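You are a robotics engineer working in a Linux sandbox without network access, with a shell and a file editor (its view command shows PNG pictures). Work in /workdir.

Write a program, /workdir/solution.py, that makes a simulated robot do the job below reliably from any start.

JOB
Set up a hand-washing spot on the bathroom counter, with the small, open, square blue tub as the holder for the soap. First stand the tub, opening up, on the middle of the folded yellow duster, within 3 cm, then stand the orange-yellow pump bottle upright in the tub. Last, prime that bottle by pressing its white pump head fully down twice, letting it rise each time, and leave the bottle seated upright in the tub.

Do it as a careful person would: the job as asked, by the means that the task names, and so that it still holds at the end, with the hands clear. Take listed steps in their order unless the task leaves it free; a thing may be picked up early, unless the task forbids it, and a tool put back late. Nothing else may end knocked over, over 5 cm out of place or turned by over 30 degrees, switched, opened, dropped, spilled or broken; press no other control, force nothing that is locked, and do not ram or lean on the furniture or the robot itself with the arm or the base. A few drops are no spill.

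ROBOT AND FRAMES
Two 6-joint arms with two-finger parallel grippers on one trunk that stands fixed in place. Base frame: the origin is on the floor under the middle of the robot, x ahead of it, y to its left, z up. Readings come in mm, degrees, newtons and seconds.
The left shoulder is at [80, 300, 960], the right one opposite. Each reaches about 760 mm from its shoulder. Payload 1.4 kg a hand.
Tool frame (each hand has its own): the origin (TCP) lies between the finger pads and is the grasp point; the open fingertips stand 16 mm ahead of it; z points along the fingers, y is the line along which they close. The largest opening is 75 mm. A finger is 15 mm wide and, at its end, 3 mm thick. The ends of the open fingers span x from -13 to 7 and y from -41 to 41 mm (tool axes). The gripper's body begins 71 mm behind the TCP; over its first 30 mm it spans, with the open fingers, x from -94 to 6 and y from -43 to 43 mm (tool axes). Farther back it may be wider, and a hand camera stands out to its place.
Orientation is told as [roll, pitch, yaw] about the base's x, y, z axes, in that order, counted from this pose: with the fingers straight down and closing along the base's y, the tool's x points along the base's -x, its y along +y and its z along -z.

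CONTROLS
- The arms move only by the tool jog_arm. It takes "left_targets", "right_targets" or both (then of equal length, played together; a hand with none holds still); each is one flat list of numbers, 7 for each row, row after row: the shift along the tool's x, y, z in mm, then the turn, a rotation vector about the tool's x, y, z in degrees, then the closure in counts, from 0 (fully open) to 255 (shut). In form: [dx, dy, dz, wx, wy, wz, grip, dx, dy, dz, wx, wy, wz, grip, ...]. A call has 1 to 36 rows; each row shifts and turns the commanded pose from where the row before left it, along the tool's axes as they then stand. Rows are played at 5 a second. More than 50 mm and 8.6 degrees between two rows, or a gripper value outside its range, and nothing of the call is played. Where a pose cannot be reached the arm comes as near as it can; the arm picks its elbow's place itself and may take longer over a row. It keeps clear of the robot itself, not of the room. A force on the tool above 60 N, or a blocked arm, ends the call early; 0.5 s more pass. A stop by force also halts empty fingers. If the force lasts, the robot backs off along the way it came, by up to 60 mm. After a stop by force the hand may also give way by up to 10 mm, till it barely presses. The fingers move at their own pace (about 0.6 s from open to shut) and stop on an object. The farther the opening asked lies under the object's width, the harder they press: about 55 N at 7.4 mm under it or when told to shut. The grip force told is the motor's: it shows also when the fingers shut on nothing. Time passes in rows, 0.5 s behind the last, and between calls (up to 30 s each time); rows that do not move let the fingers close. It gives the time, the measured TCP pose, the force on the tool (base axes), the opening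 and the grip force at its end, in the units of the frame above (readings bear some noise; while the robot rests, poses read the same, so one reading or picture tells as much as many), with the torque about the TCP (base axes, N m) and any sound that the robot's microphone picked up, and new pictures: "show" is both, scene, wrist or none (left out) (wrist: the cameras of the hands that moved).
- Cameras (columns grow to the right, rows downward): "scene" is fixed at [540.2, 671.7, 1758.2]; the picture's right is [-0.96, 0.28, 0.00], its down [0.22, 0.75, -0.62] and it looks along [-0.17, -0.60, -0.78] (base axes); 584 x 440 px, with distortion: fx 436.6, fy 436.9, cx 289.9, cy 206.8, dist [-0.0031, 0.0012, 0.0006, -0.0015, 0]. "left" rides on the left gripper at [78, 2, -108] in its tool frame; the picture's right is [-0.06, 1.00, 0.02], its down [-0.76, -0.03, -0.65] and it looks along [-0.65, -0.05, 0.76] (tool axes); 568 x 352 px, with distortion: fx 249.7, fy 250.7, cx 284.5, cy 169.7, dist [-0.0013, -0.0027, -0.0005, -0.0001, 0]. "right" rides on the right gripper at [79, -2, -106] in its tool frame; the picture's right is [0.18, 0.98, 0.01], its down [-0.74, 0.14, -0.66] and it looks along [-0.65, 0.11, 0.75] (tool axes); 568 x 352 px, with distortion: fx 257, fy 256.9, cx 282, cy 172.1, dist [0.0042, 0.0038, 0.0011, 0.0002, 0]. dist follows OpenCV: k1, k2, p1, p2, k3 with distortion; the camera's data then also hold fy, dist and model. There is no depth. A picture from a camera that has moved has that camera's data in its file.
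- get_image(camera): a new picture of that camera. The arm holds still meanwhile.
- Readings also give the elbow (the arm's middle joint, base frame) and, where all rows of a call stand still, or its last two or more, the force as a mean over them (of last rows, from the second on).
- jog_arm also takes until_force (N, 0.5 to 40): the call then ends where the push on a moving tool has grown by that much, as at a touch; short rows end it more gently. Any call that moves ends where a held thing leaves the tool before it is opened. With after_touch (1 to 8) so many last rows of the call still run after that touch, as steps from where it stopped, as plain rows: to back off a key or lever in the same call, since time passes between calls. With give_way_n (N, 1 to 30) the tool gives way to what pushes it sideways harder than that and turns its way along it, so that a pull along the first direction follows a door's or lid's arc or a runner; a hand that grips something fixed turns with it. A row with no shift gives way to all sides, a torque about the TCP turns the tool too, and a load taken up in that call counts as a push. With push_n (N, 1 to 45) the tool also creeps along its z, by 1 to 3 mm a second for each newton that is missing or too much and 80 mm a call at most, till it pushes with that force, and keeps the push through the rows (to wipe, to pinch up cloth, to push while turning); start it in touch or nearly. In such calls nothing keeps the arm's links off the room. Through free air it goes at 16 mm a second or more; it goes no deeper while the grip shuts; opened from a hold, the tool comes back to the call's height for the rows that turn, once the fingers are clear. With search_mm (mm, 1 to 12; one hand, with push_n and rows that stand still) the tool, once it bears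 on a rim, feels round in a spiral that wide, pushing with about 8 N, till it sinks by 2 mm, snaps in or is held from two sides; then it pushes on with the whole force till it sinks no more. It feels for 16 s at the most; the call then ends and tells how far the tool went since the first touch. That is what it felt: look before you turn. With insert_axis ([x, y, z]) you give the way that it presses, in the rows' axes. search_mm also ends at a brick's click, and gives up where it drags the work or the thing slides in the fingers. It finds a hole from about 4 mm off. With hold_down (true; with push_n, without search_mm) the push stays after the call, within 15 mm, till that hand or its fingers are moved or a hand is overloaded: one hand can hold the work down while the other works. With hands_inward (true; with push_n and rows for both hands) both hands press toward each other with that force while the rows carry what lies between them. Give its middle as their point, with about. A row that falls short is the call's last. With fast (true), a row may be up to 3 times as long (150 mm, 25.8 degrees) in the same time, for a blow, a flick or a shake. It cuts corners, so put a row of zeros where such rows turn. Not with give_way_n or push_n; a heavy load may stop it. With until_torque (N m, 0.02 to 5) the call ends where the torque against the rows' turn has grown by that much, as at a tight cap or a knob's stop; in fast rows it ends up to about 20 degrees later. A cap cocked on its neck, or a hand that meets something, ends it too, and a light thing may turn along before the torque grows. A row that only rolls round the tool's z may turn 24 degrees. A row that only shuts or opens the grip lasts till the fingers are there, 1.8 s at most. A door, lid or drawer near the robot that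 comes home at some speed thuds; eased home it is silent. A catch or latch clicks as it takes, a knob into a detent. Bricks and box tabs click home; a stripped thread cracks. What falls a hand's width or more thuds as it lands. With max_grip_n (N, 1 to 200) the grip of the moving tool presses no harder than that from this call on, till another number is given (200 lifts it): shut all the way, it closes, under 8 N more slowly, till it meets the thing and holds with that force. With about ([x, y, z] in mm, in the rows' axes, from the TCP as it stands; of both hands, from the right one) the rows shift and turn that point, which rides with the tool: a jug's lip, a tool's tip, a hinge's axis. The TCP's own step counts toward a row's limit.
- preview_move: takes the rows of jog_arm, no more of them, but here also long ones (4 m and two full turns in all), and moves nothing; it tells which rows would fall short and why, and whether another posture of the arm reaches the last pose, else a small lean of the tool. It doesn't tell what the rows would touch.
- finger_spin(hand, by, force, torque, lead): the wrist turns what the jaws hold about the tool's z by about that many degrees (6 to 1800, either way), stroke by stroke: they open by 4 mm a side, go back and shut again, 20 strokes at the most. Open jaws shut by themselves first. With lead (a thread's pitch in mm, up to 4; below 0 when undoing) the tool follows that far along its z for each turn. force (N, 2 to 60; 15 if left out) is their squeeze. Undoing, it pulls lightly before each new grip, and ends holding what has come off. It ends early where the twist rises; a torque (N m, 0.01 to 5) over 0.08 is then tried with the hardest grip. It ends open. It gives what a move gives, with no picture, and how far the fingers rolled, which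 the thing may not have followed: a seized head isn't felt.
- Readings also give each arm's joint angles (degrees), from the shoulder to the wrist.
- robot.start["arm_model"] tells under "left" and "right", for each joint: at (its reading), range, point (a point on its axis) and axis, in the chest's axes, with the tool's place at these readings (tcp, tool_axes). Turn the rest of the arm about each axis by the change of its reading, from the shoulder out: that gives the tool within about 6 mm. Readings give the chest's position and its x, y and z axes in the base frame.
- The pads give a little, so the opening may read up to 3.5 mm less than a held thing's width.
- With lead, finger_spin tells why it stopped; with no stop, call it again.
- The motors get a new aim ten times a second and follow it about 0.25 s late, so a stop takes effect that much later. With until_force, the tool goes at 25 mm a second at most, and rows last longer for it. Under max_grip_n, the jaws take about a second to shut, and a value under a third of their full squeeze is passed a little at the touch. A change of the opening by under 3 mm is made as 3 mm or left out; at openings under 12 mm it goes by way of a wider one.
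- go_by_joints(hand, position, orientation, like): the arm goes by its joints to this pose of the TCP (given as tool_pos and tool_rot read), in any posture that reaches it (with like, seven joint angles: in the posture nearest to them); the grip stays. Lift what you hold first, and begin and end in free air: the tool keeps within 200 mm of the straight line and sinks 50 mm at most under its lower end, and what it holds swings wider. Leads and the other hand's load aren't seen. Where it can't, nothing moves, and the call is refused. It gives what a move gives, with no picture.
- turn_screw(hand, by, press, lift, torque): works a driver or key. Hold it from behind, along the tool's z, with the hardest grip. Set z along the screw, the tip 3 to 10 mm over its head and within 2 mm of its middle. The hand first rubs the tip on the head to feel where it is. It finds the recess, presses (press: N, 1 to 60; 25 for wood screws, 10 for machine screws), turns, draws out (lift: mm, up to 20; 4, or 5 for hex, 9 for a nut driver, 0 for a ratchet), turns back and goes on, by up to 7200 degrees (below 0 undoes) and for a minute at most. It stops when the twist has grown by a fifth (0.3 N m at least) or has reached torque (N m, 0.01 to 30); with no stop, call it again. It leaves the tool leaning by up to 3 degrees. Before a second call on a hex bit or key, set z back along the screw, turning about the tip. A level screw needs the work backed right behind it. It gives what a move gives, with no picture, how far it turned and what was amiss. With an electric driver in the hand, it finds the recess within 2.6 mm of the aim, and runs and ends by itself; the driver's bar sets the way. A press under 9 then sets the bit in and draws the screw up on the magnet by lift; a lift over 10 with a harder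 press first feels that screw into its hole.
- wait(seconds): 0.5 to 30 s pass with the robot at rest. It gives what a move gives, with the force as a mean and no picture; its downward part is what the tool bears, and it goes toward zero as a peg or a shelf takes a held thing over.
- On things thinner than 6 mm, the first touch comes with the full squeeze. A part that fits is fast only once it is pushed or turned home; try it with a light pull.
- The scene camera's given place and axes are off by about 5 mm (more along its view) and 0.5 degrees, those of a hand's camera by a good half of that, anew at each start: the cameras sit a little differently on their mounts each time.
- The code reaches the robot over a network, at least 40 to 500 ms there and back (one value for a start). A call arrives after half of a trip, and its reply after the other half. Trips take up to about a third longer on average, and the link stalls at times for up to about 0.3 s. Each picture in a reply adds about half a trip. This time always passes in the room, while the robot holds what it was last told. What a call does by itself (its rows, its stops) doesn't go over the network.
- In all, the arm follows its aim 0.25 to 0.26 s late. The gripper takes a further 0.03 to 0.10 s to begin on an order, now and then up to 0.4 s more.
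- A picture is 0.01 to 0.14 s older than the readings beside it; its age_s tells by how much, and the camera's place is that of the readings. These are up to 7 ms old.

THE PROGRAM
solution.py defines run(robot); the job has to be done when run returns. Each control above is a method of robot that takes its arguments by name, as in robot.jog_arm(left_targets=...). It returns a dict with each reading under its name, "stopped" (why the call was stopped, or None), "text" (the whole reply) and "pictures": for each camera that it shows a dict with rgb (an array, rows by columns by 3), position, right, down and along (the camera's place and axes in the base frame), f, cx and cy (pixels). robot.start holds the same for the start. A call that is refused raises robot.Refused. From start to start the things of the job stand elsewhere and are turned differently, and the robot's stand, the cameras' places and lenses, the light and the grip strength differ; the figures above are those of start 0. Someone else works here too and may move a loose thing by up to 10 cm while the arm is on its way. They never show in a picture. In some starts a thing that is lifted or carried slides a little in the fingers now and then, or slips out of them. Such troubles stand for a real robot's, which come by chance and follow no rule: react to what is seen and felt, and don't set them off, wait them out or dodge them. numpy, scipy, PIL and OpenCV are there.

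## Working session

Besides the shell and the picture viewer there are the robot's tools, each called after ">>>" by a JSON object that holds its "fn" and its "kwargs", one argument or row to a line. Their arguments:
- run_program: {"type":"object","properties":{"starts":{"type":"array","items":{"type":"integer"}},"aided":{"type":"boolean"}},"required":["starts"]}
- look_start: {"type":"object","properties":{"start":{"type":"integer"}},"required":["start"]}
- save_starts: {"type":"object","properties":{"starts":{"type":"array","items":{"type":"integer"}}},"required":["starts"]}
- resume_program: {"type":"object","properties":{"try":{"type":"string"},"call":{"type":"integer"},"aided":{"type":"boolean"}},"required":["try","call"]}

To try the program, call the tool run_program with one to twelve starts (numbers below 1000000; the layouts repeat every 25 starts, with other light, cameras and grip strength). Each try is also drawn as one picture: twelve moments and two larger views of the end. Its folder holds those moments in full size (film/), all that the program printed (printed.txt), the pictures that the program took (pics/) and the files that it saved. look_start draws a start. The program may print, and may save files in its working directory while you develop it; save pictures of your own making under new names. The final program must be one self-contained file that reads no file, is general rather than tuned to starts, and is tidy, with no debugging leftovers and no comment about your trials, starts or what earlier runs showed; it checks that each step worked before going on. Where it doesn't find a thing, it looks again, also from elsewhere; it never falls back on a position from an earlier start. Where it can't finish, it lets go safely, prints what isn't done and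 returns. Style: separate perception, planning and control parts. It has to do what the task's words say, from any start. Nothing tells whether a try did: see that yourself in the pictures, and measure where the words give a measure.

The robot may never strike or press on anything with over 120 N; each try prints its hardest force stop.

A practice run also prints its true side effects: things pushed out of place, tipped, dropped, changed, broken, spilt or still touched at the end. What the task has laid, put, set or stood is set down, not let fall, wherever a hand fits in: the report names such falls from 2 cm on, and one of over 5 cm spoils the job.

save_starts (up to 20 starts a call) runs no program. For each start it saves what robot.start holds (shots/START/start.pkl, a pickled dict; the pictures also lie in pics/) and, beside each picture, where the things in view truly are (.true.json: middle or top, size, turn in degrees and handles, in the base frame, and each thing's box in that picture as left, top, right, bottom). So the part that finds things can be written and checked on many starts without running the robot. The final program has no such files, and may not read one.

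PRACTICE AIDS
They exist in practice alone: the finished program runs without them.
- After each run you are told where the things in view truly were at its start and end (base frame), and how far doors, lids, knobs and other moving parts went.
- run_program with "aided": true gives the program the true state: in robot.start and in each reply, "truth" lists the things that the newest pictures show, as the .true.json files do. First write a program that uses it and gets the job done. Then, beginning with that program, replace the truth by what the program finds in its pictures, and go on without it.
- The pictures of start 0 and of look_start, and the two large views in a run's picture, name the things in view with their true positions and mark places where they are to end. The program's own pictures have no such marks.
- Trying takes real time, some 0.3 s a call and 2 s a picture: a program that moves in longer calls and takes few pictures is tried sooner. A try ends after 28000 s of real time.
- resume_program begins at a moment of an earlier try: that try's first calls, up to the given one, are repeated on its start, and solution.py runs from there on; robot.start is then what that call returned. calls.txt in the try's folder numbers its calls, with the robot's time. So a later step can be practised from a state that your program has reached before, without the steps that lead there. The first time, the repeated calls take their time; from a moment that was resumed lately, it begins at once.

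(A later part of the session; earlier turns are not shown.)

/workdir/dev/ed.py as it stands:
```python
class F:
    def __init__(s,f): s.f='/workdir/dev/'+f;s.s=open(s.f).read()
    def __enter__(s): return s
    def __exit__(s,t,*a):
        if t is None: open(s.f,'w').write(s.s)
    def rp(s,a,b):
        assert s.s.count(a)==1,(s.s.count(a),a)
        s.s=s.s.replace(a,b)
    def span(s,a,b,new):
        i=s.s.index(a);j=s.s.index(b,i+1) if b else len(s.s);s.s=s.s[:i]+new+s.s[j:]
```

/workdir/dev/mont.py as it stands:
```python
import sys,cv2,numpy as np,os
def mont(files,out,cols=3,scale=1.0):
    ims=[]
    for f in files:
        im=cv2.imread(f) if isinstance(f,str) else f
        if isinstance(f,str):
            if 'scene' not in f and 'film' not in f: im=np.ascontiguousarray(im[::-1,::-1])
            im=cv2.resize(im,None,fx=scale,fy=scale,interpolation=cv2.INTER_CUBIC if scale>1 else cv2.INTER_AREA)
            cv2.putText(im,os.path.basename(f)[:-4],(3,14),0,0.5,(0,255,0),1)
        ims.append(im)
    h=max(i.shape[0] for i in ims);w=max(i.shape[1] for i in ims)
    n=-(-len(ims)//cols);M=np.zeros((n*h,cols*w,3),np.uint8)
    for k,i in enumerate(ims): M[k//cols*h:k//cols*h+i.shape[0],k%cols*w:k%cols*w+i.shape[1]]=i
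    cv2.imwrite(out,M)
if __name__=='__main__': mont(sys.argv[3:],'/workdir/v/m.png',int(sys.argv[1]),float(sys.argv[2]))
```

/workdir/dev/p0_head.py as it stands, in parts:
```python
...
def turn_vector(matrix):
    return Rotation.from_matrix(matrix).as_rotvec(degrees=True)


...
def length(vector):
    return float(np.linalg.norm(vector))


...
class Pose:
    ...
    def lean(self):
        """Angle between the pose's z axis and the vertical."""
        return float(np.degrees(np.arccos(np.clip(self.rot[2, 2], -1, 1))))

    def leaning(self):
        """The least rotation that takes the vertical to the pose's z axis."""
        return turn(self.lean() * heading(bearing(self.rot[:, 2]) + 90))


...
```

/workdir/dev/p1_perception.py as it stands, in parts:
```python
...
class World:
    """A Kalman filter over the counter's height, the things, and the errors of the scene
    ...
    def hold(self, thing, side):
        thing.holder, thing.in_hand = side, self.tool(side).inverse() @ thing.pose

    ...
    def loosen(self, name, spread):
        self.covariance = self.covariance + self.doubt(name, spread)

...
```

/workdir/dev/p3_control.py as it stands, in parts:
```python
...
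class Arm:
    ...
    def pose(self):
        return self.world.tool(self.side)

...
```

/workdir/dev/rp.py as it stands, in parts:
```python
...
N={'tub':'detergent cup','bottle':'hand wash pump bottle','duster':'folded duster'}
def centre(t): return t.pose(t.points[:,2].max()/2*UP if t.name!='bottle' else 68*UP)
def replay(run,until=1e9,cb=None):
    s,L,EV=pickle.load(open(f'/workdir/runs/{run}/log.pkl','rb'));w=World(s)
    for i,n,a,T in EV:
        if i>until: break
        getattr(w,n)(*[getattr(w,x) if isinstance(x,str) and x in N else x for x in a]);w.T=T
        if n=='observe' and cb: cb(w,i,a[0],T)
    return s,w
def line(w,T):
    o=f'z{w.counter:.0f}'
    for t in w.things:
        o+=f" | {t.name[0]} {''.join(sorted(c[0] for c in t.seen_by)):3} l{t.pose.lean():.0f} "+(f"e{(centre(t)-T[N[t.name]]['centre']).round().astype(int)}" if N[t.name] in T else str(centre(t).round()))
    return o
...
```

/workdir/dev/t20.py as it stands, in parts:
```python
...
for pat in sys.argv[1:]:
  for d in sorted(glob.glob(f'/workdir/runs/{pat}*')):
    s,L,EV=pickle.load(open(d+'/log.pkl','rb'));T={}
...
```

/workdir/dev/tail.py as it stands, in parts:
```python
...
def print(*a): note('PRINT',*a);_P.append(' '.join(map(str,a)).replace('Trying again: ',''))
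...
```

```bash
cd /workdir && ls shots | sort -n | tr '\n' ' '; ls runs | tr '\n' ' '; python - <<'E'
import json,glob,numpy as np
for k in range(25):
    f=glob.glob(f'/workdir/shots/{k}/pics/*scene*.true.json')
    if not f: continue
    T=json.load(open(f[0]));T=T if isinstance(T,list) else T.get('things',T)
    d={x['name']:x for x in T}
    D=d['folded duster']['centre'];print(k,D,round(np.hypot(D[0]-60,abs(D[1])-300)),d.get('detergent cup',{}).get('centre'),d.get('hand wash pump bottle',{}).get('centre'))
E
```

```text
0 1 2 3 4 5 6 7 8 9 10 11 12 13 14 002_start0 003_start0 003_start1 003_start14 003_start4 003_start7 003_start9 004_start0 005_start0 005_start4 006_start4 007_start4 008_start4 009_start4 010_start1 010_start2 010_start3 010_start5 011_start0 011_start1 011_start2 011_start5 011_start6 011_start7 012_start0 012_start4 012_start7 012_start8 013_start10 013_start11 013_start12 013_start13 013_start14 013_start26 013_start27 013_start9 014_start11 015_start11 016_start10 016_start28 016_start29 016_start30 016_start31 016_start35 016_start36 016_start61 0 [488.0, 288.0, 888.0] 428 [473.0, -276.0, 906.0] [537.0, 19.0, 946.0]
1 [479.0, 318.0, 881.0] 419 [584.0, -211.0, 899.0] [617.0, 157.0, 940.0]
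2 [451.0, 252.0, 886.0] 394 [526.0, -292.0, 904.0] [565.0, -55.0, 945.0]
3 [480.0, 325.0, 886.0] 421 [495.0, -160.0, 904.0] [525.0, 147.0, 944.0]
4 [495.0, 153.0, 891.0] 459 [506.0, -136.0, 908.0] [490.0, -37.0, 949.0]
5 [438.0, 273.0, 888.0] 379 [473.0, -182.0, 906.0] [507.0, 22.0, 946.0]
6 [459.0, 220.0, 895.0] 407 [471.0, -132.0, 913.0] [583.0, 35.0, 953.0]
7 [475.0, 95.0, 888.0] 463 [460.0, -195.0, 906.0] [539.0, -107.0, 946.0]
8 [450.0, 245.0, 895.0] 394 [489.0, -173.0, 912.0] [527.0, 37.0, 953.0]
9 [472.0, 324.0, 897.0] 413 [550.0, -159.0, 915.0] [536.0, 66.0, 955.0]
10 [536.0, 175.0, 885.0] 492 [499.0, -349.0, 903.0] [564.0, -73.0, 944.0]
11 [573.0, 282.0, 888.0] 513 [481.0, -303.0, 905.0] [602.0, 25.0, 946.0]
12 [472.0, 234.0, 888.0] 417 [452.0, -262.0, 906.0] [553.0, 48.0, 947.0]
13 [499.0, 179.0, 893.0] 455 [473.0, -136.0, 911.0] [491.0, 33.0, 952.0]
14 [442.0, 311.0, 886.0] 382 [546.0, -213.0, 904.0] [550.0, 49.0, 944.0]
```

```bash
cd /workdir/dev && grep -v heel /workdir/runs/016_start35/notes.txt | cut -c1-220 | sed -n 50,130p
```

```text
[42]   see z873 | d rs  [528 176 883] l0.1 e[-8  1 -2] L | t rs  [ 491 -165  903] l1.1 e[-7  2  0] L0 | b s   [ 722 -252  941] l0.1 e[ 158 -179   -3] L0
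[42] recover
[42] park
[42] park
[43]   move r [ 237.5 -414.2 1032.8] lag [-0.6  0.9 -2.1] f [-0.4  3.4 -3.5] w 75.0  t 64.7
[46]   loosen bottle
[46]   see z873 | d lrs [529 175 883] l0.2 e[-7  0 -2] L | t lrs [ 492 -165  902] l1.0 e[-6  2 -1] L0 | b ls  [558 -75 941] l0.1 e[-6 -2 -3] L0
[46] park
[46] park
[46] transfer tub right 15 50 -1 [488.7 154.  892.2] 47
[46] pick
[46]   route [[337.0, -319.0, 1041.0], [434.0, -224.0, 984.0]]
[47]   move r [ 433.2 -226.   985.5] lag [-0.6 -2.1  1.9] f [-0.3 -2.2  1.5] w 75.0  t 72.6
[49]   see z874 | d s   [528 174 883] l0.1 e[-8 -1 -2] L | t rs  [ 491 -166  903] l1.1 e[-7  1  0] L0 | b rs  [557 -75 941] l0.1 e[-7 -2 -3] L0
[50]   grip r [ 431.4 -226.5  978.1] lag [ 0.6 -1.6  1.2] f [-0.9  0.5  1.3] w 34.0 34.0 t 75.3
[51]   move r [ 485.9 -213.2  955.9] lag [-3.8 -3.9 -2.4] f [-3.7 -1.1 -0.6] w 34.0  t 77.5
[52]   settle r [ 489.5 -209.2  957.4] lag [-4.  -4.  -3.2] f [-2.8 -1.6 -0.6] w 34.0  t 78.6
[54]   see z874 | d s   [528 175 883] l0.1 e[-8  0 -2] L | t r   [ 492 -165  903] l1.1 e[-6  2  0] L0 | b rs  [557 -75 942] l0.1 e[-7 -2 -2] L0
[55]   move r [ 502.3 -206.3  911.5] lag [-0.4 -1.1  0.9] f [1.6 0.  1.8] w 34.0  t 82.1
[55]   settle r [ 502.3 -206.3  911.5] lag [-0.4 -1.1  0.9] f [1.6 0.  1.8] w 34.0  t 82.1
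[57]   see z874 | d s   [528 175 883] l0.1 e[-8  0 -2] L | t r   [ 492 -165  903] l1.0 e[-6  2  0] L0 | b s   [557 -75 942] l0.1 e[-7 -2 -2] L0
[57]   settle r [ 503.5 -206.3  913. ] lag [-0.4 -1.1  0.9] f [1.6 0.  1.8] w 34.0  t 82.1
[58]   grip r [ 503.9 -205.9  913.4] lag [ 0.  -0.7  1.3] f [ 0.  -1.8  1.2] w 2.2 2.2 t 84.9
[59]   move r [ 502.  -206.7  938.4] lag [ -3.9  -1.2 -13.6] f [-0.2 -0.5 -3.2] w 2.2  t 86.9
[61]   see z874 | d s   [528 175 884] l0.1 e[-8  0 -1] L | t r   [ 489 -165  928] l0.3 e[-6  0  1] L1 | b s   [557 -75 942] l0.1 e[-7 -2 -2] L0
[61] put
[61]   route [[442.0, -207.0, 969.0], [461.0, 125.0, 988.0], [521.0, 125.0, 958.0]]
[62]   move r [518.1 125.1 964.3] lag [-4.4 -1.2  1.3] f [-7.4 -6.8 -3. ] w 2.1  t 93.4
[65]   see z875 | d lrs [529 175 884] l0.2 e[-7  0 -1] L | t lr  [477 158 947] l1.3 e[-13   3   2] L1 | b ls  [557 -74 942] l0.1 e[-7 -1 -2] L0
[66]   settle r [523.7 123.8 954.5] lag [-2.5 -1.4  0.3] f [-8.2 -5.2 -2.7] w 2.1  t 96.5
[69]   loosen right
[69]   see z875 | d lrs [529 175 884] l0.2 e[-7  0 -1] L | t lr  [490 154 939] l0.4 e[-14   3   2] L0 | b ls  [557 -74 942] l0.1 e[-7 -1 -2] L0
[73]   lower_onto r [514.4 121.  939.7] lag [0.8 2.5 6.2] f [5.9 4.8 2.6] w 2.1 2.7 t 102.9
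[75]   grip r [514.  122.5 939.3] lag [-0.4  1.5  1.8] f [ 0.2  0.4 -0.5] w 34.1 34.1 t 105.8
[76]   move r [ 464.7   73.5 1008.3] lag [-1.4  1.9 -6.6] f [9.8 7.2 4.1] w 34.1  t 108.7
[78]   see z874 | d rs  [529 175 884] l0.2 e[-7  0 -1] L | t rs  [494 155 922] l1.0 e[-11   2   0] L1 | b s   [558 -74 942] l0.1 e[-6 -1 -2] L0
[78] recover
[78] park
[78] park
[79]   move r [ 237.1 -415.8 1034. ] lag [-0.9 -0.7 -1. ] f [-0.5  4.8 -3.4] w 75.0  t 114.6
[82]   see z874 | d lrs [528 174 884] l0.2 e[-8 -1 -1] L | t lrs [494 155 922] l1.6 e[-11   2   0] L1 | b ls  [557 -74 942] l0.1 e[-7 -1 -2] L0
[82] park
[82] park
[82] transfer tub left -41 25 1 None -15
[82] pick
[83]   move l [ 469.8  234.4 1007.6] lag [-1.4  0.7  1. ] f [-9.1  2.1 -5.6] w 75.0  t 119.8
[85]   see z875 | d ls  [528 174 884] l0.2 e[-8 -1 -1] L | t ls  [496 154 922] l1.6 e[-9  1  0] L1 | b s   [558 -75 942] l0.2 e[-6 -2 -2] L0
[86]   grip l [ 468.2  225.6 1005.4] lag [-0.7  0.2  1. ] f [-4.2  1.3 -2.4] w 33.9 33.9 t 122.7
[87]   move l [515.7 196.4 981.9] lag [-0.9  0.7  2.3] f [-7.9  0.7 -2.7] w 33.9  t 124.9
[87]   settle l [515.7 196.4 981.9] lag [-0.9  0.7  2.3] f [-7.9  0.7 -2.7] w 33.9  t 124.9
[89]   see z875 | d ls  [529 175 885] l0.2 e[-7  0  0] L | t ls  [498 154 923] l1.4 e[-7  1  1] L1 | b ls  [558 -74 943] l0.2 e[-6 -1 -1] L0
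[90]   move l [528.4 189.6 939.1] lag [0.2 0.6 7.3] f [0.  0.9 1.6] w 33.9  t 128.4
[91]   settle l [527.9 189.9 930.3] lag [-0.3  1.5  5.5] f [-9.3  2.7 -0.9] w 33.9  t 129.5
[93]   see z875 | d ls  [529 175 885] l0.2 e[-7  0  0] L | t ls  [497 154 923] l1.2 e[-8  1  1] L1 | b s   [558 -74 943] l0.2 e[-6 -1 -1] L0
[96]   settle l [527.  188.4 934.7] lag [-2.   1.3 -8.7] f [ 4.5 -1.   0.2] w 33.9  t 134.3
[97]   grip l [527.5 188.7 935.6] lag [-1.5  1.6 -7.8] f [ 3.2 -0.3  0.4] w 2.2 2.2 t 135.8
[98]   move l [527.1 189.7 972.8] lag [-1.1  1.2  0.4] f [-0.8  0.4 -0.9] w 2.2  t 137.8
[100]   see z875 | d ls  [529 175 885] l0.2 e[-7  0  0] L | t ls  [495 150 960] l2.1 e[-8  0  2] L2 | b ls  [559 -74 943] l0.2 e[-5 -1 -1] L0
[100] put
[101]   move l [540.5 220.5 961.8] lag [-1.7 -1.9 -0.7] f [0.9 0.1 0.7] w 2.2  t 141.5
[104]   see z876 | d lrs [528 175 885] l0.2 e[-8  0  0] L | t lrs [526 171 953] l0.5 e[-7 -5  3] L1 | b s   [558 -74 943] l0.2 e[-6 -1 -1] L0
[105]   settle l [541.4 223.4 956.2] lag [-1.3 -2.3  1.9] f [ 2.  -0.6  1.4] w 2.2  t 144.6
[108]   see z876 | d lrs [528 175 885] l0.2 e[-8  0  0] L | t lrs [528 174 946] l0.4 e[-7 -6  3] L0 | b rs  [558 -74 943] l0.2 e[-6 -1 -1] L0
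[113]   lower_onto l [543.9 223.  931.4] lag [ 3. -3.  8.] f [ 6.9 -0.6  3.8] w 2.2 -1.0 t 152.1
[115]   grip l [544.5 222.  932.7] lag [ 0.6 -1.1  3.3] f [ 2.8 -1.1  1.4] w 34.2 34.2 t 154.7
[116]   move l [ 479.3  239.5 1004.1] lag [ 3.7 -1.8 -2.1] f [ 4.3 -0.9  2.5] w 34.2  t 157.8
[118]   see z876 | d ls  [529 174 885] l0.2 e[-7 -1  0] L | t ls  [531 177 922] l1.6 e[-7 -2  2] L1 | b ls  [558 -74 943] l0.1 e[-6 -1 -1] L0
[118] recover
[118] park
[119]   move l [ 245.8  401.8 1034.6] lag [ 0.9  1.9 -0.4] f [ 0.4 -2.8  0.2] w 75.0  t 162.0
[119] park
[122]   see z876 | d lrs [528 174 886] l0.2 e[-8 -1  1] L | t lrs [530 176 923] l2.0 e[-8 -3  3] L1 | b ls  [558 -74 944] l0.2 e[-6 -1  0] L0
[122] park
[122] park
[122] transfer bottle left -37 69 0 None -15
[122] pick
[122]   route [[244.0, 406.0, 1065.0], [466.0, -5.0, 985.0]]
[123]   move l [462.5  -2.7 985.8] lag [-3.5  2.1  0.8] f [-0.6  1.2  0.8] w 75.0  t 168.4
[125]   see z875 | d s   [529 174 885] l0.2 e[-7 -1  0] L | t s   [531 176 922] l1.9 e[-7 -3  2] L1 | b ls  [559 -73 943] l0.2 e[-5  0 -1] L0
[126]   move l [504.2 -35.8 967.2] lag [-5.   0.5 -0.1] f [-4.6  2.5 -0.2] w 75.0  t 171.9
[127]   settle l [511.1 -37.1 970.9] lag [-3.1 -0.4  3.6] f [-4.3  3.4  0.5] w 75.0  t 173.0
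```

```bash
cd /workdir/dev && grep -v heel /workdir/runs/016_start35/notes.txt | cut -c1-200 | sed -n '28,50p;131,185p'
```

```text
[12] transfer tub right 10 25 -1 [ 492.6 -163.9  873.5] 17
[12] pick
[13]   move r [ 435.9 -336.6  984.1] lag [-2.2 -0.4  0.3] f [-5.7 -0.2 -3. ] w 75.0  t 26.9
[15]   see z873 | d rs  [529 176 883] l0.1 e[-7  1 -2] L | t r   [ 501 -283  900] l0.1 e[-4 -1 -3] L0 | b rs  [561 -72 941] l0.1 e[-3  1 -3] L0
[16]   grip r [ 435.2 -334.7  979. ] lag [-1.5  0.  -0.1] f [-2.8 -0.4 -1.4] w 33.9 33.9 t 29.6
[17]   move r [ 494.5 -327.4  958.6] lag [-1.6 -1.4  2. ] f [0.5 0.4 0.9] w 33.9  t 31.9
[17]   settle r [ 494.5 -327.4  958.6] lag [-1.6 -1.4  2. ] f [0.5 0.4 0.9] w 33.9  t 31.9
[19]   see z872 | d s   [529 176 882] l0.1 e[-7  1 -3] L | t rs  [ 502 -283  900] l0.2 e[-3 -1 -3] L0 | b rs  [560 -72 940] l0.1 e[-4  1 -4] L0
[20]   move r [ 509.5 -324.1  914.7] lag [ 0.9 -0.5  6.9] f [-0.4 -0.6  1.9] w 33.9  t 35.3
[21]   settle r [ 507.  -323.7  906.6] lag [-0.6 -0.6  5.6] f [-5.1 -1.9  1.1] w 33.9  t 36.5
[23]   see z872 | d s   [529 176 882] l0.1 e[-7  1 -3] L | t rs  [ 502 -282  900] l0.2 e[-3  0 -3] L0 | b rs  [560 -72 940] l0.1 e[-4  1 -4] L0
[24]   settle r [ 508.8 -323.6  904.1] lag [ 0.2 -0.7  2.1] f [3.2 0.6 0.8] w 33.9  t 38.9
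[25]   grip r [ 508.7 -322.5  902.7] lag [0.1 0.4 0.7] f [ 1.7 -0.8  1.6] w 2.3 2.3 t 40.4
[26]   move r [ 507.  -322.   927.4] lag [ -2.9   0.6 -12.4] f [ 1.1 -0.3 -3. ] w 2.2  t 42.5
[28]   see z873 | d s   [528 175 882] l0.1 e[-8  0 -3] L | t rs  [ 500 -278  924] l1.0 e[-3  1 -3] L1 | b rs  [559 -72 941] l0.1 e[-5  1 -3] L0
[28] put
[29]   move r [ 502.9 -208.   934.5] lag [-4.4 -2.8  0.5] f [-6.  -2.2 -1.1] w 2.2  t 46.2
[32]   loosen bottle
[32]   see z874 | d ls  [528 176 884] l0.1 e[-8  1 -1] L | t lrs [ 488 -163  933] l1.3 e[-5  5 -1] L1 | b s   [ 716 -256  942] l0.1 e[ 152 -183   -2] L0
[37]   lower_onto r [ 507.6 -206.7  904.9] lag [-0.9  0.   6.8] f [3.4 1.8 5.3] w 2.2 -0.6 t 53.9
[39]   grip r [ 507.4 -205.7  905.4] lag [-0.2  1.   2.5] f [ 0.3 -0.3  0.1] w 34.2 34.2 t 57.3
[40]   move r [ 444.3 -225.8  978.6] lag [ 3.2  1.8 -2. ] f [8.  2.2 2.8] w 34.2  t 60.1
[42]   see z873 | d rs  [528 176 883] l0.1 e[-8  1 -2] L | t rs  [ 491 -165  903] l1.1 e[-7  2  0] L0 | b s   [ 722 -252  941] l0.1 e[ 158 -179   -3] L0
[129]   see z875 | d s   [529 174 885] l0.2 e[-7 -1  0] L | t s   [531 177 922] l2.0 e[-7 -2  2] L1 | b ls  [559 -73 943] l0.2 e[-5  0 -1] L0
[130]   move l [556.8 -73.4 962.6] lag [-2.3 -0.1  3.3] f [-8.   4.2 -0.5] w 75.0  t 176.4
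[130]   settle l [556.8 -73.4 962.6] lag [-2.3 -0.1  3.3] f [-8.   4.2 -0.5] w 75.0  t 176.4
[132]   see z875 | d s   [528 174 885] l0.2 e[-8 -1  0] L | t     [531 177 922] l2.0 e[-7 -2  2] L1 | b ls  [559 -73 943] l0.2 e[-5  0 -1] L0
[133]   settle l [558.7 -73.  960.1] lag [-2.5  0.1  4. ] f [-4.8  3.6  0. ] w 75.0  t 178.7
[134]   grip l [558.7 -73.1 960.3] lag [-2.5 -0.   4.2] f [-4.   2.9 -0.3] w 50.8 50.8 t 180.7
[135] !! stopped stopped in row 8 (left hand): the held thing left the tool; the commanded pose is now the measured one
[135] TROUBLE in move stopped in row 8 (left hand): the held thing left the tool
[135] PRINT Trying again: stopped in row 8 (left hand): the held thing left the tool
[135] recover
[136]   grip l [ 562.2  -76.4 1011.9] lag [0.1 0.  0.1] f [-0.1  0.6  0.9] w 24.0 24.0 t 185.0
[137]   grip l [ 562.5  -76.5 1012.8] lag [ 0.4 -0.1  1. ] f [ 0.1 -0.2  0.2] w 74.6 74.6 t 186.7
[138]   move l [ 471.3   -8.2 1028.5] lag [ 1.5 -2.  -2. ] f [ 3.7 -2.5  1. ] w 74.6  t 189.8
[138] park
[138]   route [[358.0, 196.0, 1062.0], [245.0, 400.0, 1035.0]]
[139]   move l [ 245.3  397.9 1032.5] lag [ 0.5 -2.1 -2.4] f [-0.4 -3.5 -4.4] w 74.6  t 194.2
[139] park
[142]   see z875 | d lrs [529 173 885] l0.2 e[-7 -2  0] L | t lrs [532 176 922] l2.4 e[-6 -3  2] L1 | b lrs [558 -74 943] l0.0 e[-3  1 -1] L0
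[142] park
[142] park
[142] transfer bottle left -37 69 0 None -15
[142] pick
[142]   route [[241.0, 400.0, 1057.0], [466.0, -5.0, 1014.0], [466.0, -5.0, 984.0]]
[143]   move l [466.4  -4.5 992.2] lag [0.1 0.1 8.2] f [ 0.7 -0.1  2.1] w 74.6  t 201.1
[145]   see z874 | d s   [530 173 883] l0.2 e[-6 -2 -2] L | t s   [532 176 920] l2.3 e[-6 -3  0] L1 | b ls  [559 -73 941] l0.1 e[-2  2 -3] L0
[146]   move l [505.  -32.7 964.9] lag [-4.1  3.4 -0.8] f [-2.9  2.3  0. ] w 74.6  t 204.4
[147]   settle l [510.  -35.6 967.1] lag [-3.1  3.8  0.6] f [-4.4  3.7 -0.4] w 74.6  t 205.5
[149]   see z873 | d s   [530 173 883] l0.2 e[-6 -2 -2] L | t s   [532 176 920] l2.3 e[-6 -3  0] L1 | b ls  [559 -73 941] l0.1 e[-2  2 -3] L0
[150]   move l [558.6 -72.2 961.3] lag [-0.5  0.9  4.1] f [-4.9  5.3  0.5] w 74.6  t 208.9
[150]   settle l [558.6 -72.2 961.3] lag [-0.5  0.9  4.1] f [-4.9  5.3  0.5] w 74.6  t 208.9
[152]   see z873 | d s   [530 173 883] l0.2 e[-6 -2 -2] L | t     [532 176 920] l2.3 e[-6 -3  0] L1 | b ls  [560 -73 941] l0.1 e[-1  2 -3] L0
[153]   settle l [559.5 -72.5 955.6] lag [-0.6  1.7  2.4] f [-9.1  6.7  0. ] w 74.6  t 211.3
[154]   grip l [559.5 -72.4 956.8] lag [-0.6  1.8  3.6] f [-2.2  2.6  0.5] w 52.7 52.7 t 213.2
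[155]   move l [560.4 -72.5 982.2] lag [ -6.8   5.5 -43.9] f [ 0.3  0.3 -6.3] w 52.7  t 215.7
[157]   loosen bottle
[157]   see z873 | d s   [529 173 883] l0.2 e[-7 -2 -2] L | t     [532 176 920] l2.3 e[-6 -3  0] L1 | b ls  [561 -72 974] l5.7 e[0 4 7] L1
[157] put
[157]   route [[560.0, -69.0, 1013.0], [527.0, 180.0, 1077.0], [527.0, 180.0, 1047.0]]
[158]   move l [ 528.   179.9 1053. ] lag [ -6.4   1.7 -23.7] f [ 1.5 -0.1 -1.2] w 52.7  t 221.1
[161]   see z873 | d rs  [529 173 883] l0.2 e[-7 -2 -2] L | t rs  [532 175 920] l2.4 e[-6 -4  0] L1 | b rs  [ 532  180 1039] l2.6 e[ 0  6 -4] L6
[163]   settle l [ 527.   177.5 1038.8] lag [ -9.7   2.9 -25.7] f [-8.4  3.7 -5.7] w 52.7  t 225.4
[166]   loosen bottle
[166]   see z873 | d rs  [529 173 883] l0.2 e[-7 -2 -2] L | t rs  [532 174 920] l2.4 e[-6 -5  0] L1 | b lrs [ 524  177 1032] l7.3 e[-5  6 -2] L4
[168]   settle l [ 533.3  174.6 1036.5] lag [-10.5   3.8 -23.3] f [-8.3  1.5 -5.8] w 52.7  t 229.6
[171]   see z873 | d rs  [529 173 883] l0.2 e[-7 -2 -2] L | t rs  [532 174 920] l2.4 e[-6 -5  0] L1 | b rs  [ 533  175 1030] l2.7 e[-1  7  0] L4
[178]   lower_onto l [533.6 174.2 968.7] lag [ -5.9   3.2 -10. ] f [-1.4  0.9  1.6] w 52.7 -1.8 t 240.6
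[180]   grip l [532.8 174.8 967.3] lag [-0.8  0.6  0.6] f [0.4 1.4 1.1] w 74.7 74.7 t 243.3
[181]   move l [424.2 202.3 993.4] lag [ 2.9 -0.9  1.4] f [ 3.6 -0.5 -0.5] w 74.7  t 246.4
[183]   see z874 | d ls  [529 173 884] l0.2 e[-7 -2 -1] L | t ls  [532 175 920] l2.0 e[-6 -3  1] L1 | b ls  [528 164 964] l0.4 e[-5 -3  1] L1
[183] recover
[183] park
[183]   route [[331.0, 297.0, 1087.0], [245.0, 400.0, 1035.0]]
[184]   move l [ 243.6  398.1 1032.1] lag [-1.3 -1.9 -2.8] f [-2.4 -2.1 -3.8] w 74.7  t 251.0
[184] park
[187]   see z873 | d lrs [530 172 883] l0.3 e[-6 -3 -2] L | t lrs [532 173 920] l2.1 e[-6 -5  1] L1 | b lrs [529 165 963] l0.5 e[-4 -2  0] L1
```

```bash
cd /workdir/dev && python rp.py 016_start35:32sSl,42s,157l,166l && cat dbg.py && python dbg.py 016_start35 32 scene bottle
```

```text
016_start35 32 z874 | d ls  l0 e[-8  1 -1] | t lrs l1 e[-5  5 -1] | b s   l0 e[ 152 -183   -2]
016_start35 42 z873 | d rs  l0 e[-8  1 -2] | t rs  l1 e[-7  2  0] | b s   l0 e[ 158 -179   -3]
016_start35 157 z873 | d s   l0 e[-7 -2 -2] | t     l2 e[-6 -3  0] | b ls  l6 e[0 4 7]
016_start35 166 z873 | d rs  l0 e[-7 -2 -2] | t rs  l2 e[-6 -5  0] | b lrs l7 e[-5  6 -2]
# python dbg.py run call cam thing : print the fits
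import rp,sys
from rp import *
run,call,cam,thing=sys.argv[1],int(sys.argv[2]),sys.argv[3],sys.argv[4]
s,L,EV=pickle.load(open(f'/workdir/runs/{run}/log.pkl','rb'))
s,w=replay(run,call-1)
oi=Sighting.__init__;ims=[]
def init(self,view,th,hidden,prior,step,reaches):
    oi(self,view,th,hidden,prior,step,reaches)
    if th.name==thing and view is w.views.get(cam):
        print(reaches,'from',step[:6],'to',self.step,'m',self.matches,'sh',round(self.share,2),'lk',round(self.likeness,2))
        im=np.ascontiguousarray(view.rgb[...,::-1]).astype('uint8');im[hidden>0.4]//=2
        for p in th.outline(view,self.step)[1]: cv2.circle(im,tuple(np.int32(p.round())),0,(255,0,255),-1)
        for p in getattr(self,'edges',[]): cv2.circle(im,tuple(np.int32(p.round())),0,(0,255,0),-1)
        ims.append(im[::-1,::-1] if cam!='scene' else im)
Sighting.__init__=init
for i,n,a,T in EV:
    if i==call: getattr(w,n)(*[getattr(w,x) if isinstance(x,str) and x in N else x for x in a])
if ims: mont([cv2.resize(np.ascontiguousarray(i),None,fx=1.5,fy=1.5) for i in ims[:2]],'/workdir/v/m.png',2)
(12, 12, 8, 5, 3, 3) from [0. 0. 0. 0. 0. 0.] to [0. 0. 0. 0. 0. 0. 0. 0. 0.] m 0 sh 0.0 lk 0.0
(5, 3, 3) from [0. 0. 0. 0. 0. 0.] to [0. 0. 0. 0. 0. 0. 0. 0. 0.] m 0 sh 0.0 lk 0.0
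(12, 12, 8, 5, 3, 3) from [ 160.9 -168.1    0.5    0.     0.    -0. ] to [ 159.5 -183.9    0.4   -0.    -0.1    0.    -0.3    1.4   12.6] m 43 sh 0.67 lk 0.55
(12, 12, 8, 5, 3, 3) from [ 131.3 -191.2    0.5    0.     0.    -0. ] to [ 158.1 -184.9    0.4   -0.    -0.1    0.    -0.3    0.6   12.6] m 45 sh 0.68 lk 0.53
```

View /workdir/v/m.png

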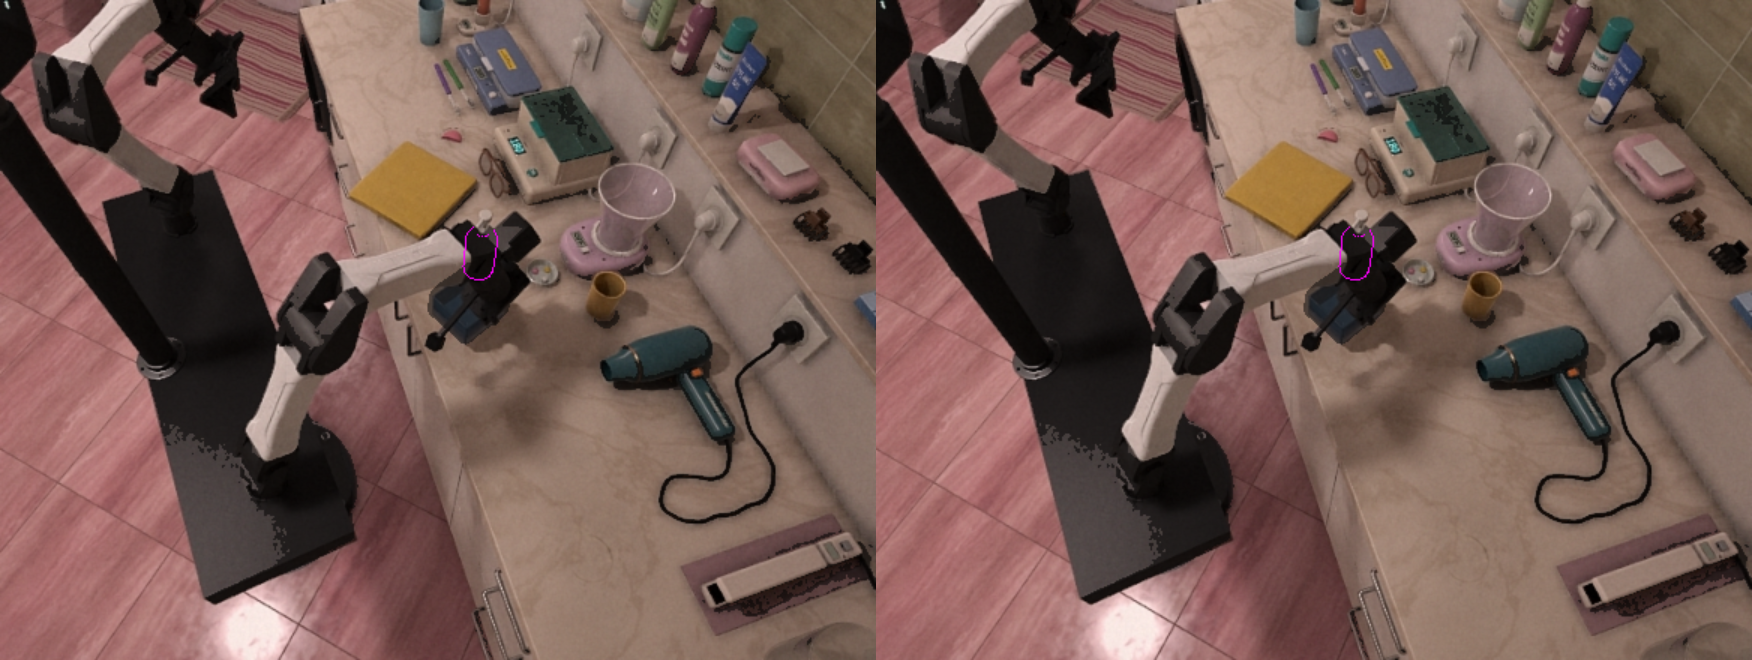

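```bash
cd /workdir/dev && python dbg.py 016_start35 157 left bottle; python dbg.py 016_start35 161 left bottle; python dbg.py 016_start35 166 left bottle; python rp.py 016_start35:152l,157lL,161l,166l,171l
```

```text
(30, 20, 12, 8, 5, 3, 3) from [0. 0. 0. 0. 0. 0.] to [-4.2 -4.8  0.7 -3.7  3.3  0.  -0.  -0.1 -0. ] m 22 sh 0.39 lk 0.63
(5, 3, 3) from [0. 0. 0. 0. 0. 0.] to [-2.9 -3.3 -1.1 -3.   2.3  0.  -0.  -0.   0. ] m 16 sh 0.32 lk 0.63
(30, 20, 12, 8, 5, 3, 3) from [-3.2 -0.7 10.2 -2.4 -1.4 -0. ] to [-6.9 -6.  -0.3 -3.4  8.4 -0.   0.  -0.1  0.3] m 37 sh 0.57 lk 0.52
(30, 20, 12, 8, 5, 3, 3) from [  2.3   2.2 -20.    5.8  -1.4   0. ] to [-7.2 -5.2  0.4 -2.7  8.4  0.   0.  -0.   0.1] m 38 sh 0.58 lk 0.58
(30, 20, 12, 8, 5, 3, 3) from [  1.9  15.5 -50.4   5.6 -15.3  -0. ] to [-6.9 -8.1 -2.2  8.5 -8.1 -0.  -0.   0.  -0. ] m 0 sh 0.0 lk 0.0
(30, 20, 12, 8, 5, 3, 3) from [0. 0. 0. 0. 0. 0.] to [ 0.4 -0.2 -0.3 -0.5  0.5  0.  -0.1 -0.   0.2] m 37 sh 0.49 lk 0.3
(5, 3, 3) from [0. 0. 0. 0. 0. 0.] to [ 0.7 -0.5 -0.2 -0.5  0.3  0.  -0.1  0.1 -0.1] m 33 sh 0.42 lk 0.3
(30, 20, 12, 8, 5, 3, 3) from [-1.   1.   2.9 -1.1 -1.  -0. ] to [ 5.  -3.   3.8 -5.3 -7.9  0.  -0.   0.1 -0.3] m 37 sh 0.47 lk 0.59
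(30, 20, 12, 8, 5, 3, 3) from [  3.3  -2.6 -28.1   6.8   7.3   0. ] to [-1.3  0.8 -1.9  0.9  2.8  0.   0.   0.1  0.1] m 35 sh 0.51 lk 0.3
(30, 20, 12, 8, 5, 3, 3) from [0. 0. 0. 0. 0. 0.] to [-0.1 -0.7  1.1 -0.8 -0.2  0.   0.  -0.   0. ] m 37 sh 0.49 lk 0.36
(5, 3, 3) from [0. 0. 0. 0. 0. 0.] to [ 0.1 -0.9  1.  -0.8 -0.1 -0.  -0.   0.  -0.1] m 34 sh 0.45 lk 0.3
(30, 20, 12, 8, 5, 3, 3) from [-1.6  1.   4.8 -1.1 -1.8  0. ] to [ 5.  -3.7  3.5 -5.2 -7.9  0.  -0.   0.2 -0.2] m 42 sh 0.51 lk 0.54
(30, 20, 12, 8, 5, 3, 3) from [  2.1  -2.5 -25.8   6.6   6.2  -0. ] to [ 2.2 -2.2 -8.4 -1.8 -1.8  0.  -0.   0.1  0. ] m 34 sh 0.49 lk 0.35
016_start35 152 z873 | d s   l0 e[-6 -2 -2] | t     l2 e[-6 -3  0] | b ls  l0 e[-1  2 -3]
016_start35 157 z873 | d s   l0 e[-7 -2 -2] | t     l2 e[-6 -3  0] | b ls  l6 e[0 4 7]
016_start35 161 z873 | d rs  l0 e[-7 -2 -2] | t rs  l2 e[-6 -4  0] | b rs  l3 e[ 0  6 -4]
016_start35 166 z873 | d rs  l0 e[-7 -2 -2] | t rs  l2 e[-6 -5  0] | b lrs l7 e[-5  6 -2]
016_start35 171 z873 | d rs  l0 e[-7 -2 -2] | t rs  l2 e[-6 -5  0] | b rs  l3 e[-1  7  0]
```

View /workdir/v/m.png

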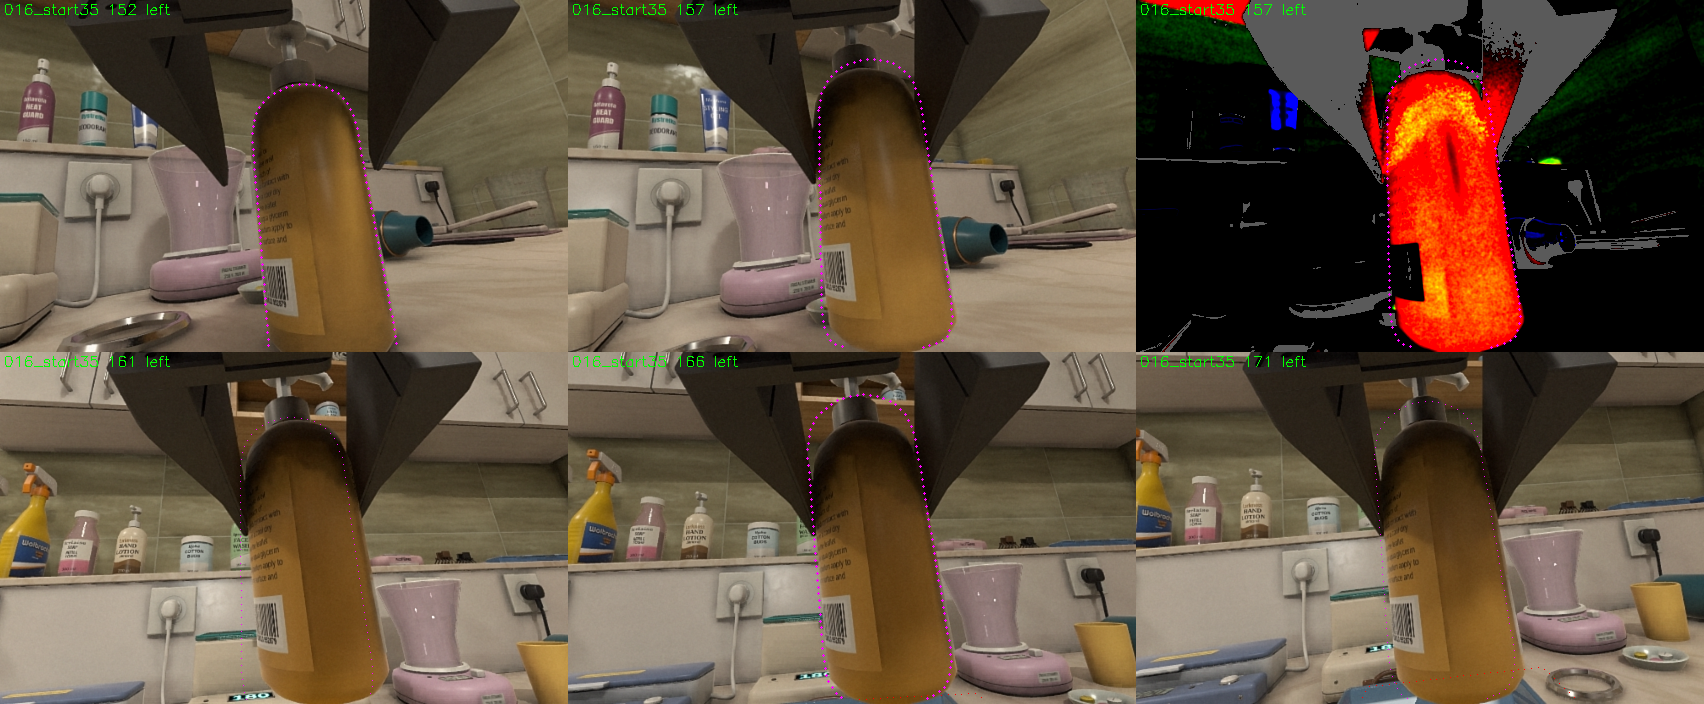

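```bash
cd /workdir/dev && cat > t21.py <<'E'
# replay: errors of held bottle, and worst jumps
from rp import *
import glob
from multiprocessing import Pool
def one(run):
    o=[];worst=0
    def cb(w,i,p,T):
        nonlocal worst
        for t in w.things:
            if t.seen_by and N[t.name] in T and i>3:
                e=length(centre(t)-T[N[t.name]]['centre']);worst=max(worst,e)
        if w.bottle.holder and 'scene' in p:
            b=w.bottle;e=centre(b)-T[N['bottle']]['centre']-(centre(w.tub)-T[N['tub']]['centre'])
            o.append(f"{i}{''.join(sorted(c[0] for c in b.seen_by))}:{b.pose.lean():.0f}/{T[N['bottle']]['tilt']},{length(e):.0f}")
    replay(run,cb=cb)
    return f'{run} worst {worst:.0f} '+' '.join(o)
runs=[d.split('/')[-1] for pat in sys.argv[1:] for d in sorted(glob.glob(f'/workdir/runs/{pat}*'))]
cv2.setNumThreads(1)
with Pool(4) as p:
    for l in p.imap(one,runs): print(l)
E
nproc; OMP_NUM_THREADS=1 python t21.py 016
python - <<'E'
from ed import F
with F('p1_perception.py') as f:
    f.rp('''    def hold(self, thing, side):
''','''    def hold(self, thing, side):
        """The thing rides with this hand. The oval bottle swivels as the jaws first close on it."""
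        if thing is self.bottle and not thing.holder:
            self.loosen(thing.name, [0] * 7 + list(thing.stretch_spread[1:]))
''')
    f.rp('''            x, y, _ = thing.pose.pos + step[:3]
            if step @ np.linalg.solve(spread, step) > 25 or not (250 < x < 760 and abs(y) < 560):
                continue
''','''            x, y, _ = thing.pose.pos + step[:3]
            if step @ np.linalg.solve(spread, step) > 25 or not (250 < x < 760 and abs(y) < 560):
                continue
            if length(step[:2]) > max(100, 2.3 * np.sqrt(spread[0, 0])):
                continue
''')
E
OMP_NUM_THREADS=1 python t21.py 016
```

```text
2
016_start10 worst 9 98ls:0/0,0 102lrs:7/1,6 107rs:2/6,4
016_start28 worst 19 95ls:1/1,5 99lrs:1/1,6 104lrs:0/1,6
016_start29 worst 17 53rs:3/2,5 57lrs:1/1,8
016_start30 worst 11 102ls:2/2,3 106lrs:1/1,8 111lrs:0/1,8
016_start31 worst 18 110s:1/0,5 114lrs:1/1,16 118lrs:0/1,17
016_start35 worst 239 157ls:6/1,11 161rs:3/6,12 166lrs:7/4,11 171rs:3/4,13
016_start36 worst 11 95l:1/0,3 99lrs:0/1,4
016_start61 worst 213 89ls:0/0,2 93lrs:1/0,4
016_start10 worst 9 98ls:0/0,0 102lrs:7/1,6 107rs:1/6,4
016_start28 worst 19 95ls:1/1,5 99lrs:1/1,6 104lrs:0/1,6
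016_start29 worst 17 53rs:2/2,4 57lrs:1/1,8
016_start30 worst 11 102ls:1/2,3 106lrs:1/1,7 111lrs:1/1,8
016_start31 worst 27 110s:1/0,4 114lrs:1/1,17 118lrs:2/1,8
016_start35 worst 23 157l:2/1,8 161lrs:5/6,10 166lrs:2/4,10 171lrs:7/4,9
016_start36 worst 11 95l:0/0,3 99lrs:0/1,4
016_start61 worst 12 89ls:1/0,2 93lrs:1/0,4
```

```bash
cd /workdir/dev && cat > t22.py <<'E'
from rp import *
lo,hi=int(sys.argv[2]),int(sys.argv[3])
oc=World.locate
st={'i':0}
def loc(w,t,c,v):
    r=oc(w,t,c,v)
    if lo<=st['i']<hi and len(sys.argv)>4: print('     ',c,t.name,r,'lean',turn_vector(t.pose.leaning())[:2],centre(t),t.stretch)
    return r
World.locate=loc
def cb(w,i,p,T):
    st['i']=i
    if i>=lo and 'scene' in p: print(i,line(w,T),T[N['bottle']]['tilt'] if T else '')
replay(sys.argv[1],hi,cb)
E
python t22.py 016_start31 0 135; python t22.py 016_start10 95 107 1;  python rp.py 016_start10:98l,102lr 016_start31:114lrs
```

```text
0 z853 | d s   l0 [446. 254. 863.] | t s   l0 [ 451. -108.  881.] | b s   l0 [571.  63. 921.] 
5 z883 | d lrs l0 e[ 3  1 -3] | t lrs l0 e[-5 -1 -3] | b s   l0 e[ 2  0 -2] 0
8 z883 | d s   l0 e[ 3  0 -2] | t ls  l0 e[-7 -1 -3] | b ls  l0 e[ 2 -2 -2] 0
12 z881 | d lrs l0 e[ 5 -2 -4] | t lrs l0 e[-5 -3 -5] | b rs  l0 e[ 3 -2 -5] 0
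15 z881 | d s   l0 e[ 7 -3 -5] | t rs  l0 e[-3 -3 -5] | b rs  l0 e[ 5 -3 -5] 0
20 z880 | d s   l0 e[ 7 -3 -5] | t rs  l0 e[-3 -3 -5] | b rs  l0 e[ 6 -3 -5] 0
24 z880 | d s   l0 e[ 7 -3 -5] | t rs  l0 e[-3 -3 -5] | b rs  l0 e[ 6 -3 -5] 0
29 z881 | d s   l0 e[ 7 -4 -5] | t rs  l1 e[-5 -3 -4] | b rs  l0 e[ 5 -3 -5] 0
33 z880 | d lrs l0 e[ 6 -5 -5] | t lrs l1 e[-2 -5 -5] | b rs  l0 e[ 4 -3 -6] 0
37 z880 | d ls  l0 e[ 6 -5 -5] | t lrs l0 e[-2 -6 -6] | b rs  l0 e[ 4 -4 -6] 0
47 z879 | d rs  l0 e[ 6 -5 -6] | t rs  l0 e[-2 -6 -5] | b rs  l0 e[ 4 -3 -6] 0
51 z878 | d lrs l0 e[ 7 -5 -7] | t lrs l1 e[-2 -6 -6] | b rs  l0 e[ 4 -3 -7] 0
54 z878 | d s   l0 e[ 6 -5 -7] | t ls  l1 e[-3 -5 -7] | b s   l0 e[ 3 -3 -8] 0
59 z878 | d s   l0 e[ 6 -4 -7] | t ls  l0 e[-3 -5 -7] | b s   l0 e[ 3 -3 -8] 0
62 z878 | d s   l0 e[ 6 -4 -7] | t ls  l0 e[-3 -5 -7] | b s   l0 e[ 4 -3 -8] 0
68 z878 | d s   l0 e[ 6 -4 -7] | t ls  l1 e[-2 -6 -6] | b s   l0 e[ 4 -3 -8] 0
72 z878 | d lrs l0 e[ 6 -2 -7] | t lrs l3 e[ 8 -7 -3] | b lrs l0 e[ 4 -3 -7] 0
77 z878 | d lrs l0 e[ 6 -2 -7] | t lr  l2 e[10 -5 -5] | b lrs l0 e[ 4 -3 -7] 0
91 z878 | d ls  l0 e[ 6 -3 -6] | t l   l2 e[ 4 -3 -2] | b ls  l0 e[ 5 -3 -8] 0
95 z878 | d lrs l0 e[ 7 -4 -6] | t lr  l4 e[  5 -14  -3] | b rs  l0 e[ 5 -3 -8] 0
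98 z877 | d s   l0 e[ 6 -3 -7] | t ls  l4 e[ 8  0 -3] | b ls  l0 e[ 4 -3 -8] 0
101 z877 | d s   l0 e[ 6 -4 -7] | t s   l4 e[ 6 -1 -4] | b ls  l0 e[ 4 -3 -8] 0
104 z877 | d s   l0 e[ 6 -4 -7] | t s   l4 e[ 6 -1 -4] | b ls  l0 e[ 4 -3 -8] 0
110 z877 | d s   l0 e[ 6 -4 -7] | t s   l4 e[ 6 -1 -4] | b s   l1 e[ 5 -3 -6] 0
114 z878 | d rs  l0 e[ 6 -4 -7] | t r   l4 e[  4 -16  -3] | b lrs l1 e[ 5  1 -7] 1
118 z878 | d rs  l0 e[ 5 -4 -6] | t rs  l4 e[-4  7 -3] | b lrs l2 e[-12   5  -2] 1
130 z877 | d s   l0 e[ 5 -4 -7] | t l   l4 e[-3  5 -2] | b ls  l2 e[ 1  3 -7] 2
134 z876 | d ls  l0 e[ 5 -4 -8] | t l   l4 e[-2 -8 -3] | b s   l2 e[ 1  2 -8] 2
98 z874 | d s   l0 e[-3  0 -2] | t     l2 e[ 0 -1  0] | b ls  l0 e[ 0 -1  0] 0
      scene duster True lean [-0.1  0. ] [533.3 175.5 883.4] [-0.   2.6  0.1]
      scene tub True lean [-0.2 -2.6] [535.5 178.5 921.1] [-2.6  6.1 -0. ]
      scene bottle True lean [-0.1 -0.3] [ 532.   182.1 1046.6] [-0.3 -0.7 -8.1]
      left bottle True lean [-2.3 -8.7] [ 527.1  184.3 1060.5] [-0.3 -0.7 -8.6]
      left duster False lean [-0.1  0. ] [533.6 175.7 883.3] [-0.   2.6  0.1]
      left tub False lean [-0.2 -2.6] [535.9 178.7 921. ] [-2.6  6.1 -0. ]
      right duster True lean [-0.1  0. ] [533.7 175.6 883.3] [-0.   2.6  0. ]
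      right tub True lean [-0.  -2.7] [535.7 178.8 921.2] [-2.6  6.1 -0. ]
      right bottle True lean [-1.5 -6.8] [ 531.2  185.7 1052.6] [-0.2 -0.3 -8.8]
102 z874 | d rs  l0 e[-2  0 -2] | t rs  l3 e[ 1 -1  0] | b lrs l7 e[-2  3  3] 1
      scene duster True lean [-0.1  0. ] [534.  175.6 883.2] [0.  2.6 0. ]
      scene tub True lean [-0.1 -2.9] [536.4 178.4 921. ] [-2.6  6.1 -0. ]
      scene bottle True lean [0.7 0.7] [ 532.   177.1 1030.4] [-0.2 -0.8 -8.9]
      left bottle False lean [0.7 0.7] [ 532.   177.1 1030.4] [-0.2 -0.8 -8.9]
      left tub False lean [-0.1 -2.9] [536.5 178.4 921. ] [-2.6  6.1 -0. ]
      left duster False lean [-0.1  0. ] [534.  175.6 883.1] [0.  2.6 0. ]
      right duster True lean [-0.1  0. ] [534.  175.5 883.1] [0.  2.6 0. ]
      right tub True lean [-0.1 -2.9] [536.4 178.6 921.1] [-2.6  6.2 -0. ]
      right bottle True lean [0.8 1.1] [ 532.5  178.2 1029. ] [-0.2 -1.  -8.8]
107 z873 | d rs  l0 e[-2  0 -2] | t rs  l3 e[ 2 -2  0] | b rs  l1 e[-1  0  2] 6
016_start10 98 z874 | d s   l0 e[-3  0 -2] | t     l2 e[ 0 -1  0] | b ls  l0 e[ 0 -1  0]
016_start10 102 z874 | d rs  l0 e[-2  0 -2] | t rs  l3 e[ 1 -1  0] | b lrs l7 e[-2  3  3]
016_start31 114 z878 | d rs  l0 e[ 6 -4 -7] | t r   l4 e[  4 -16  -3] | b lrs l1 e[ 5  1 -7]
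```

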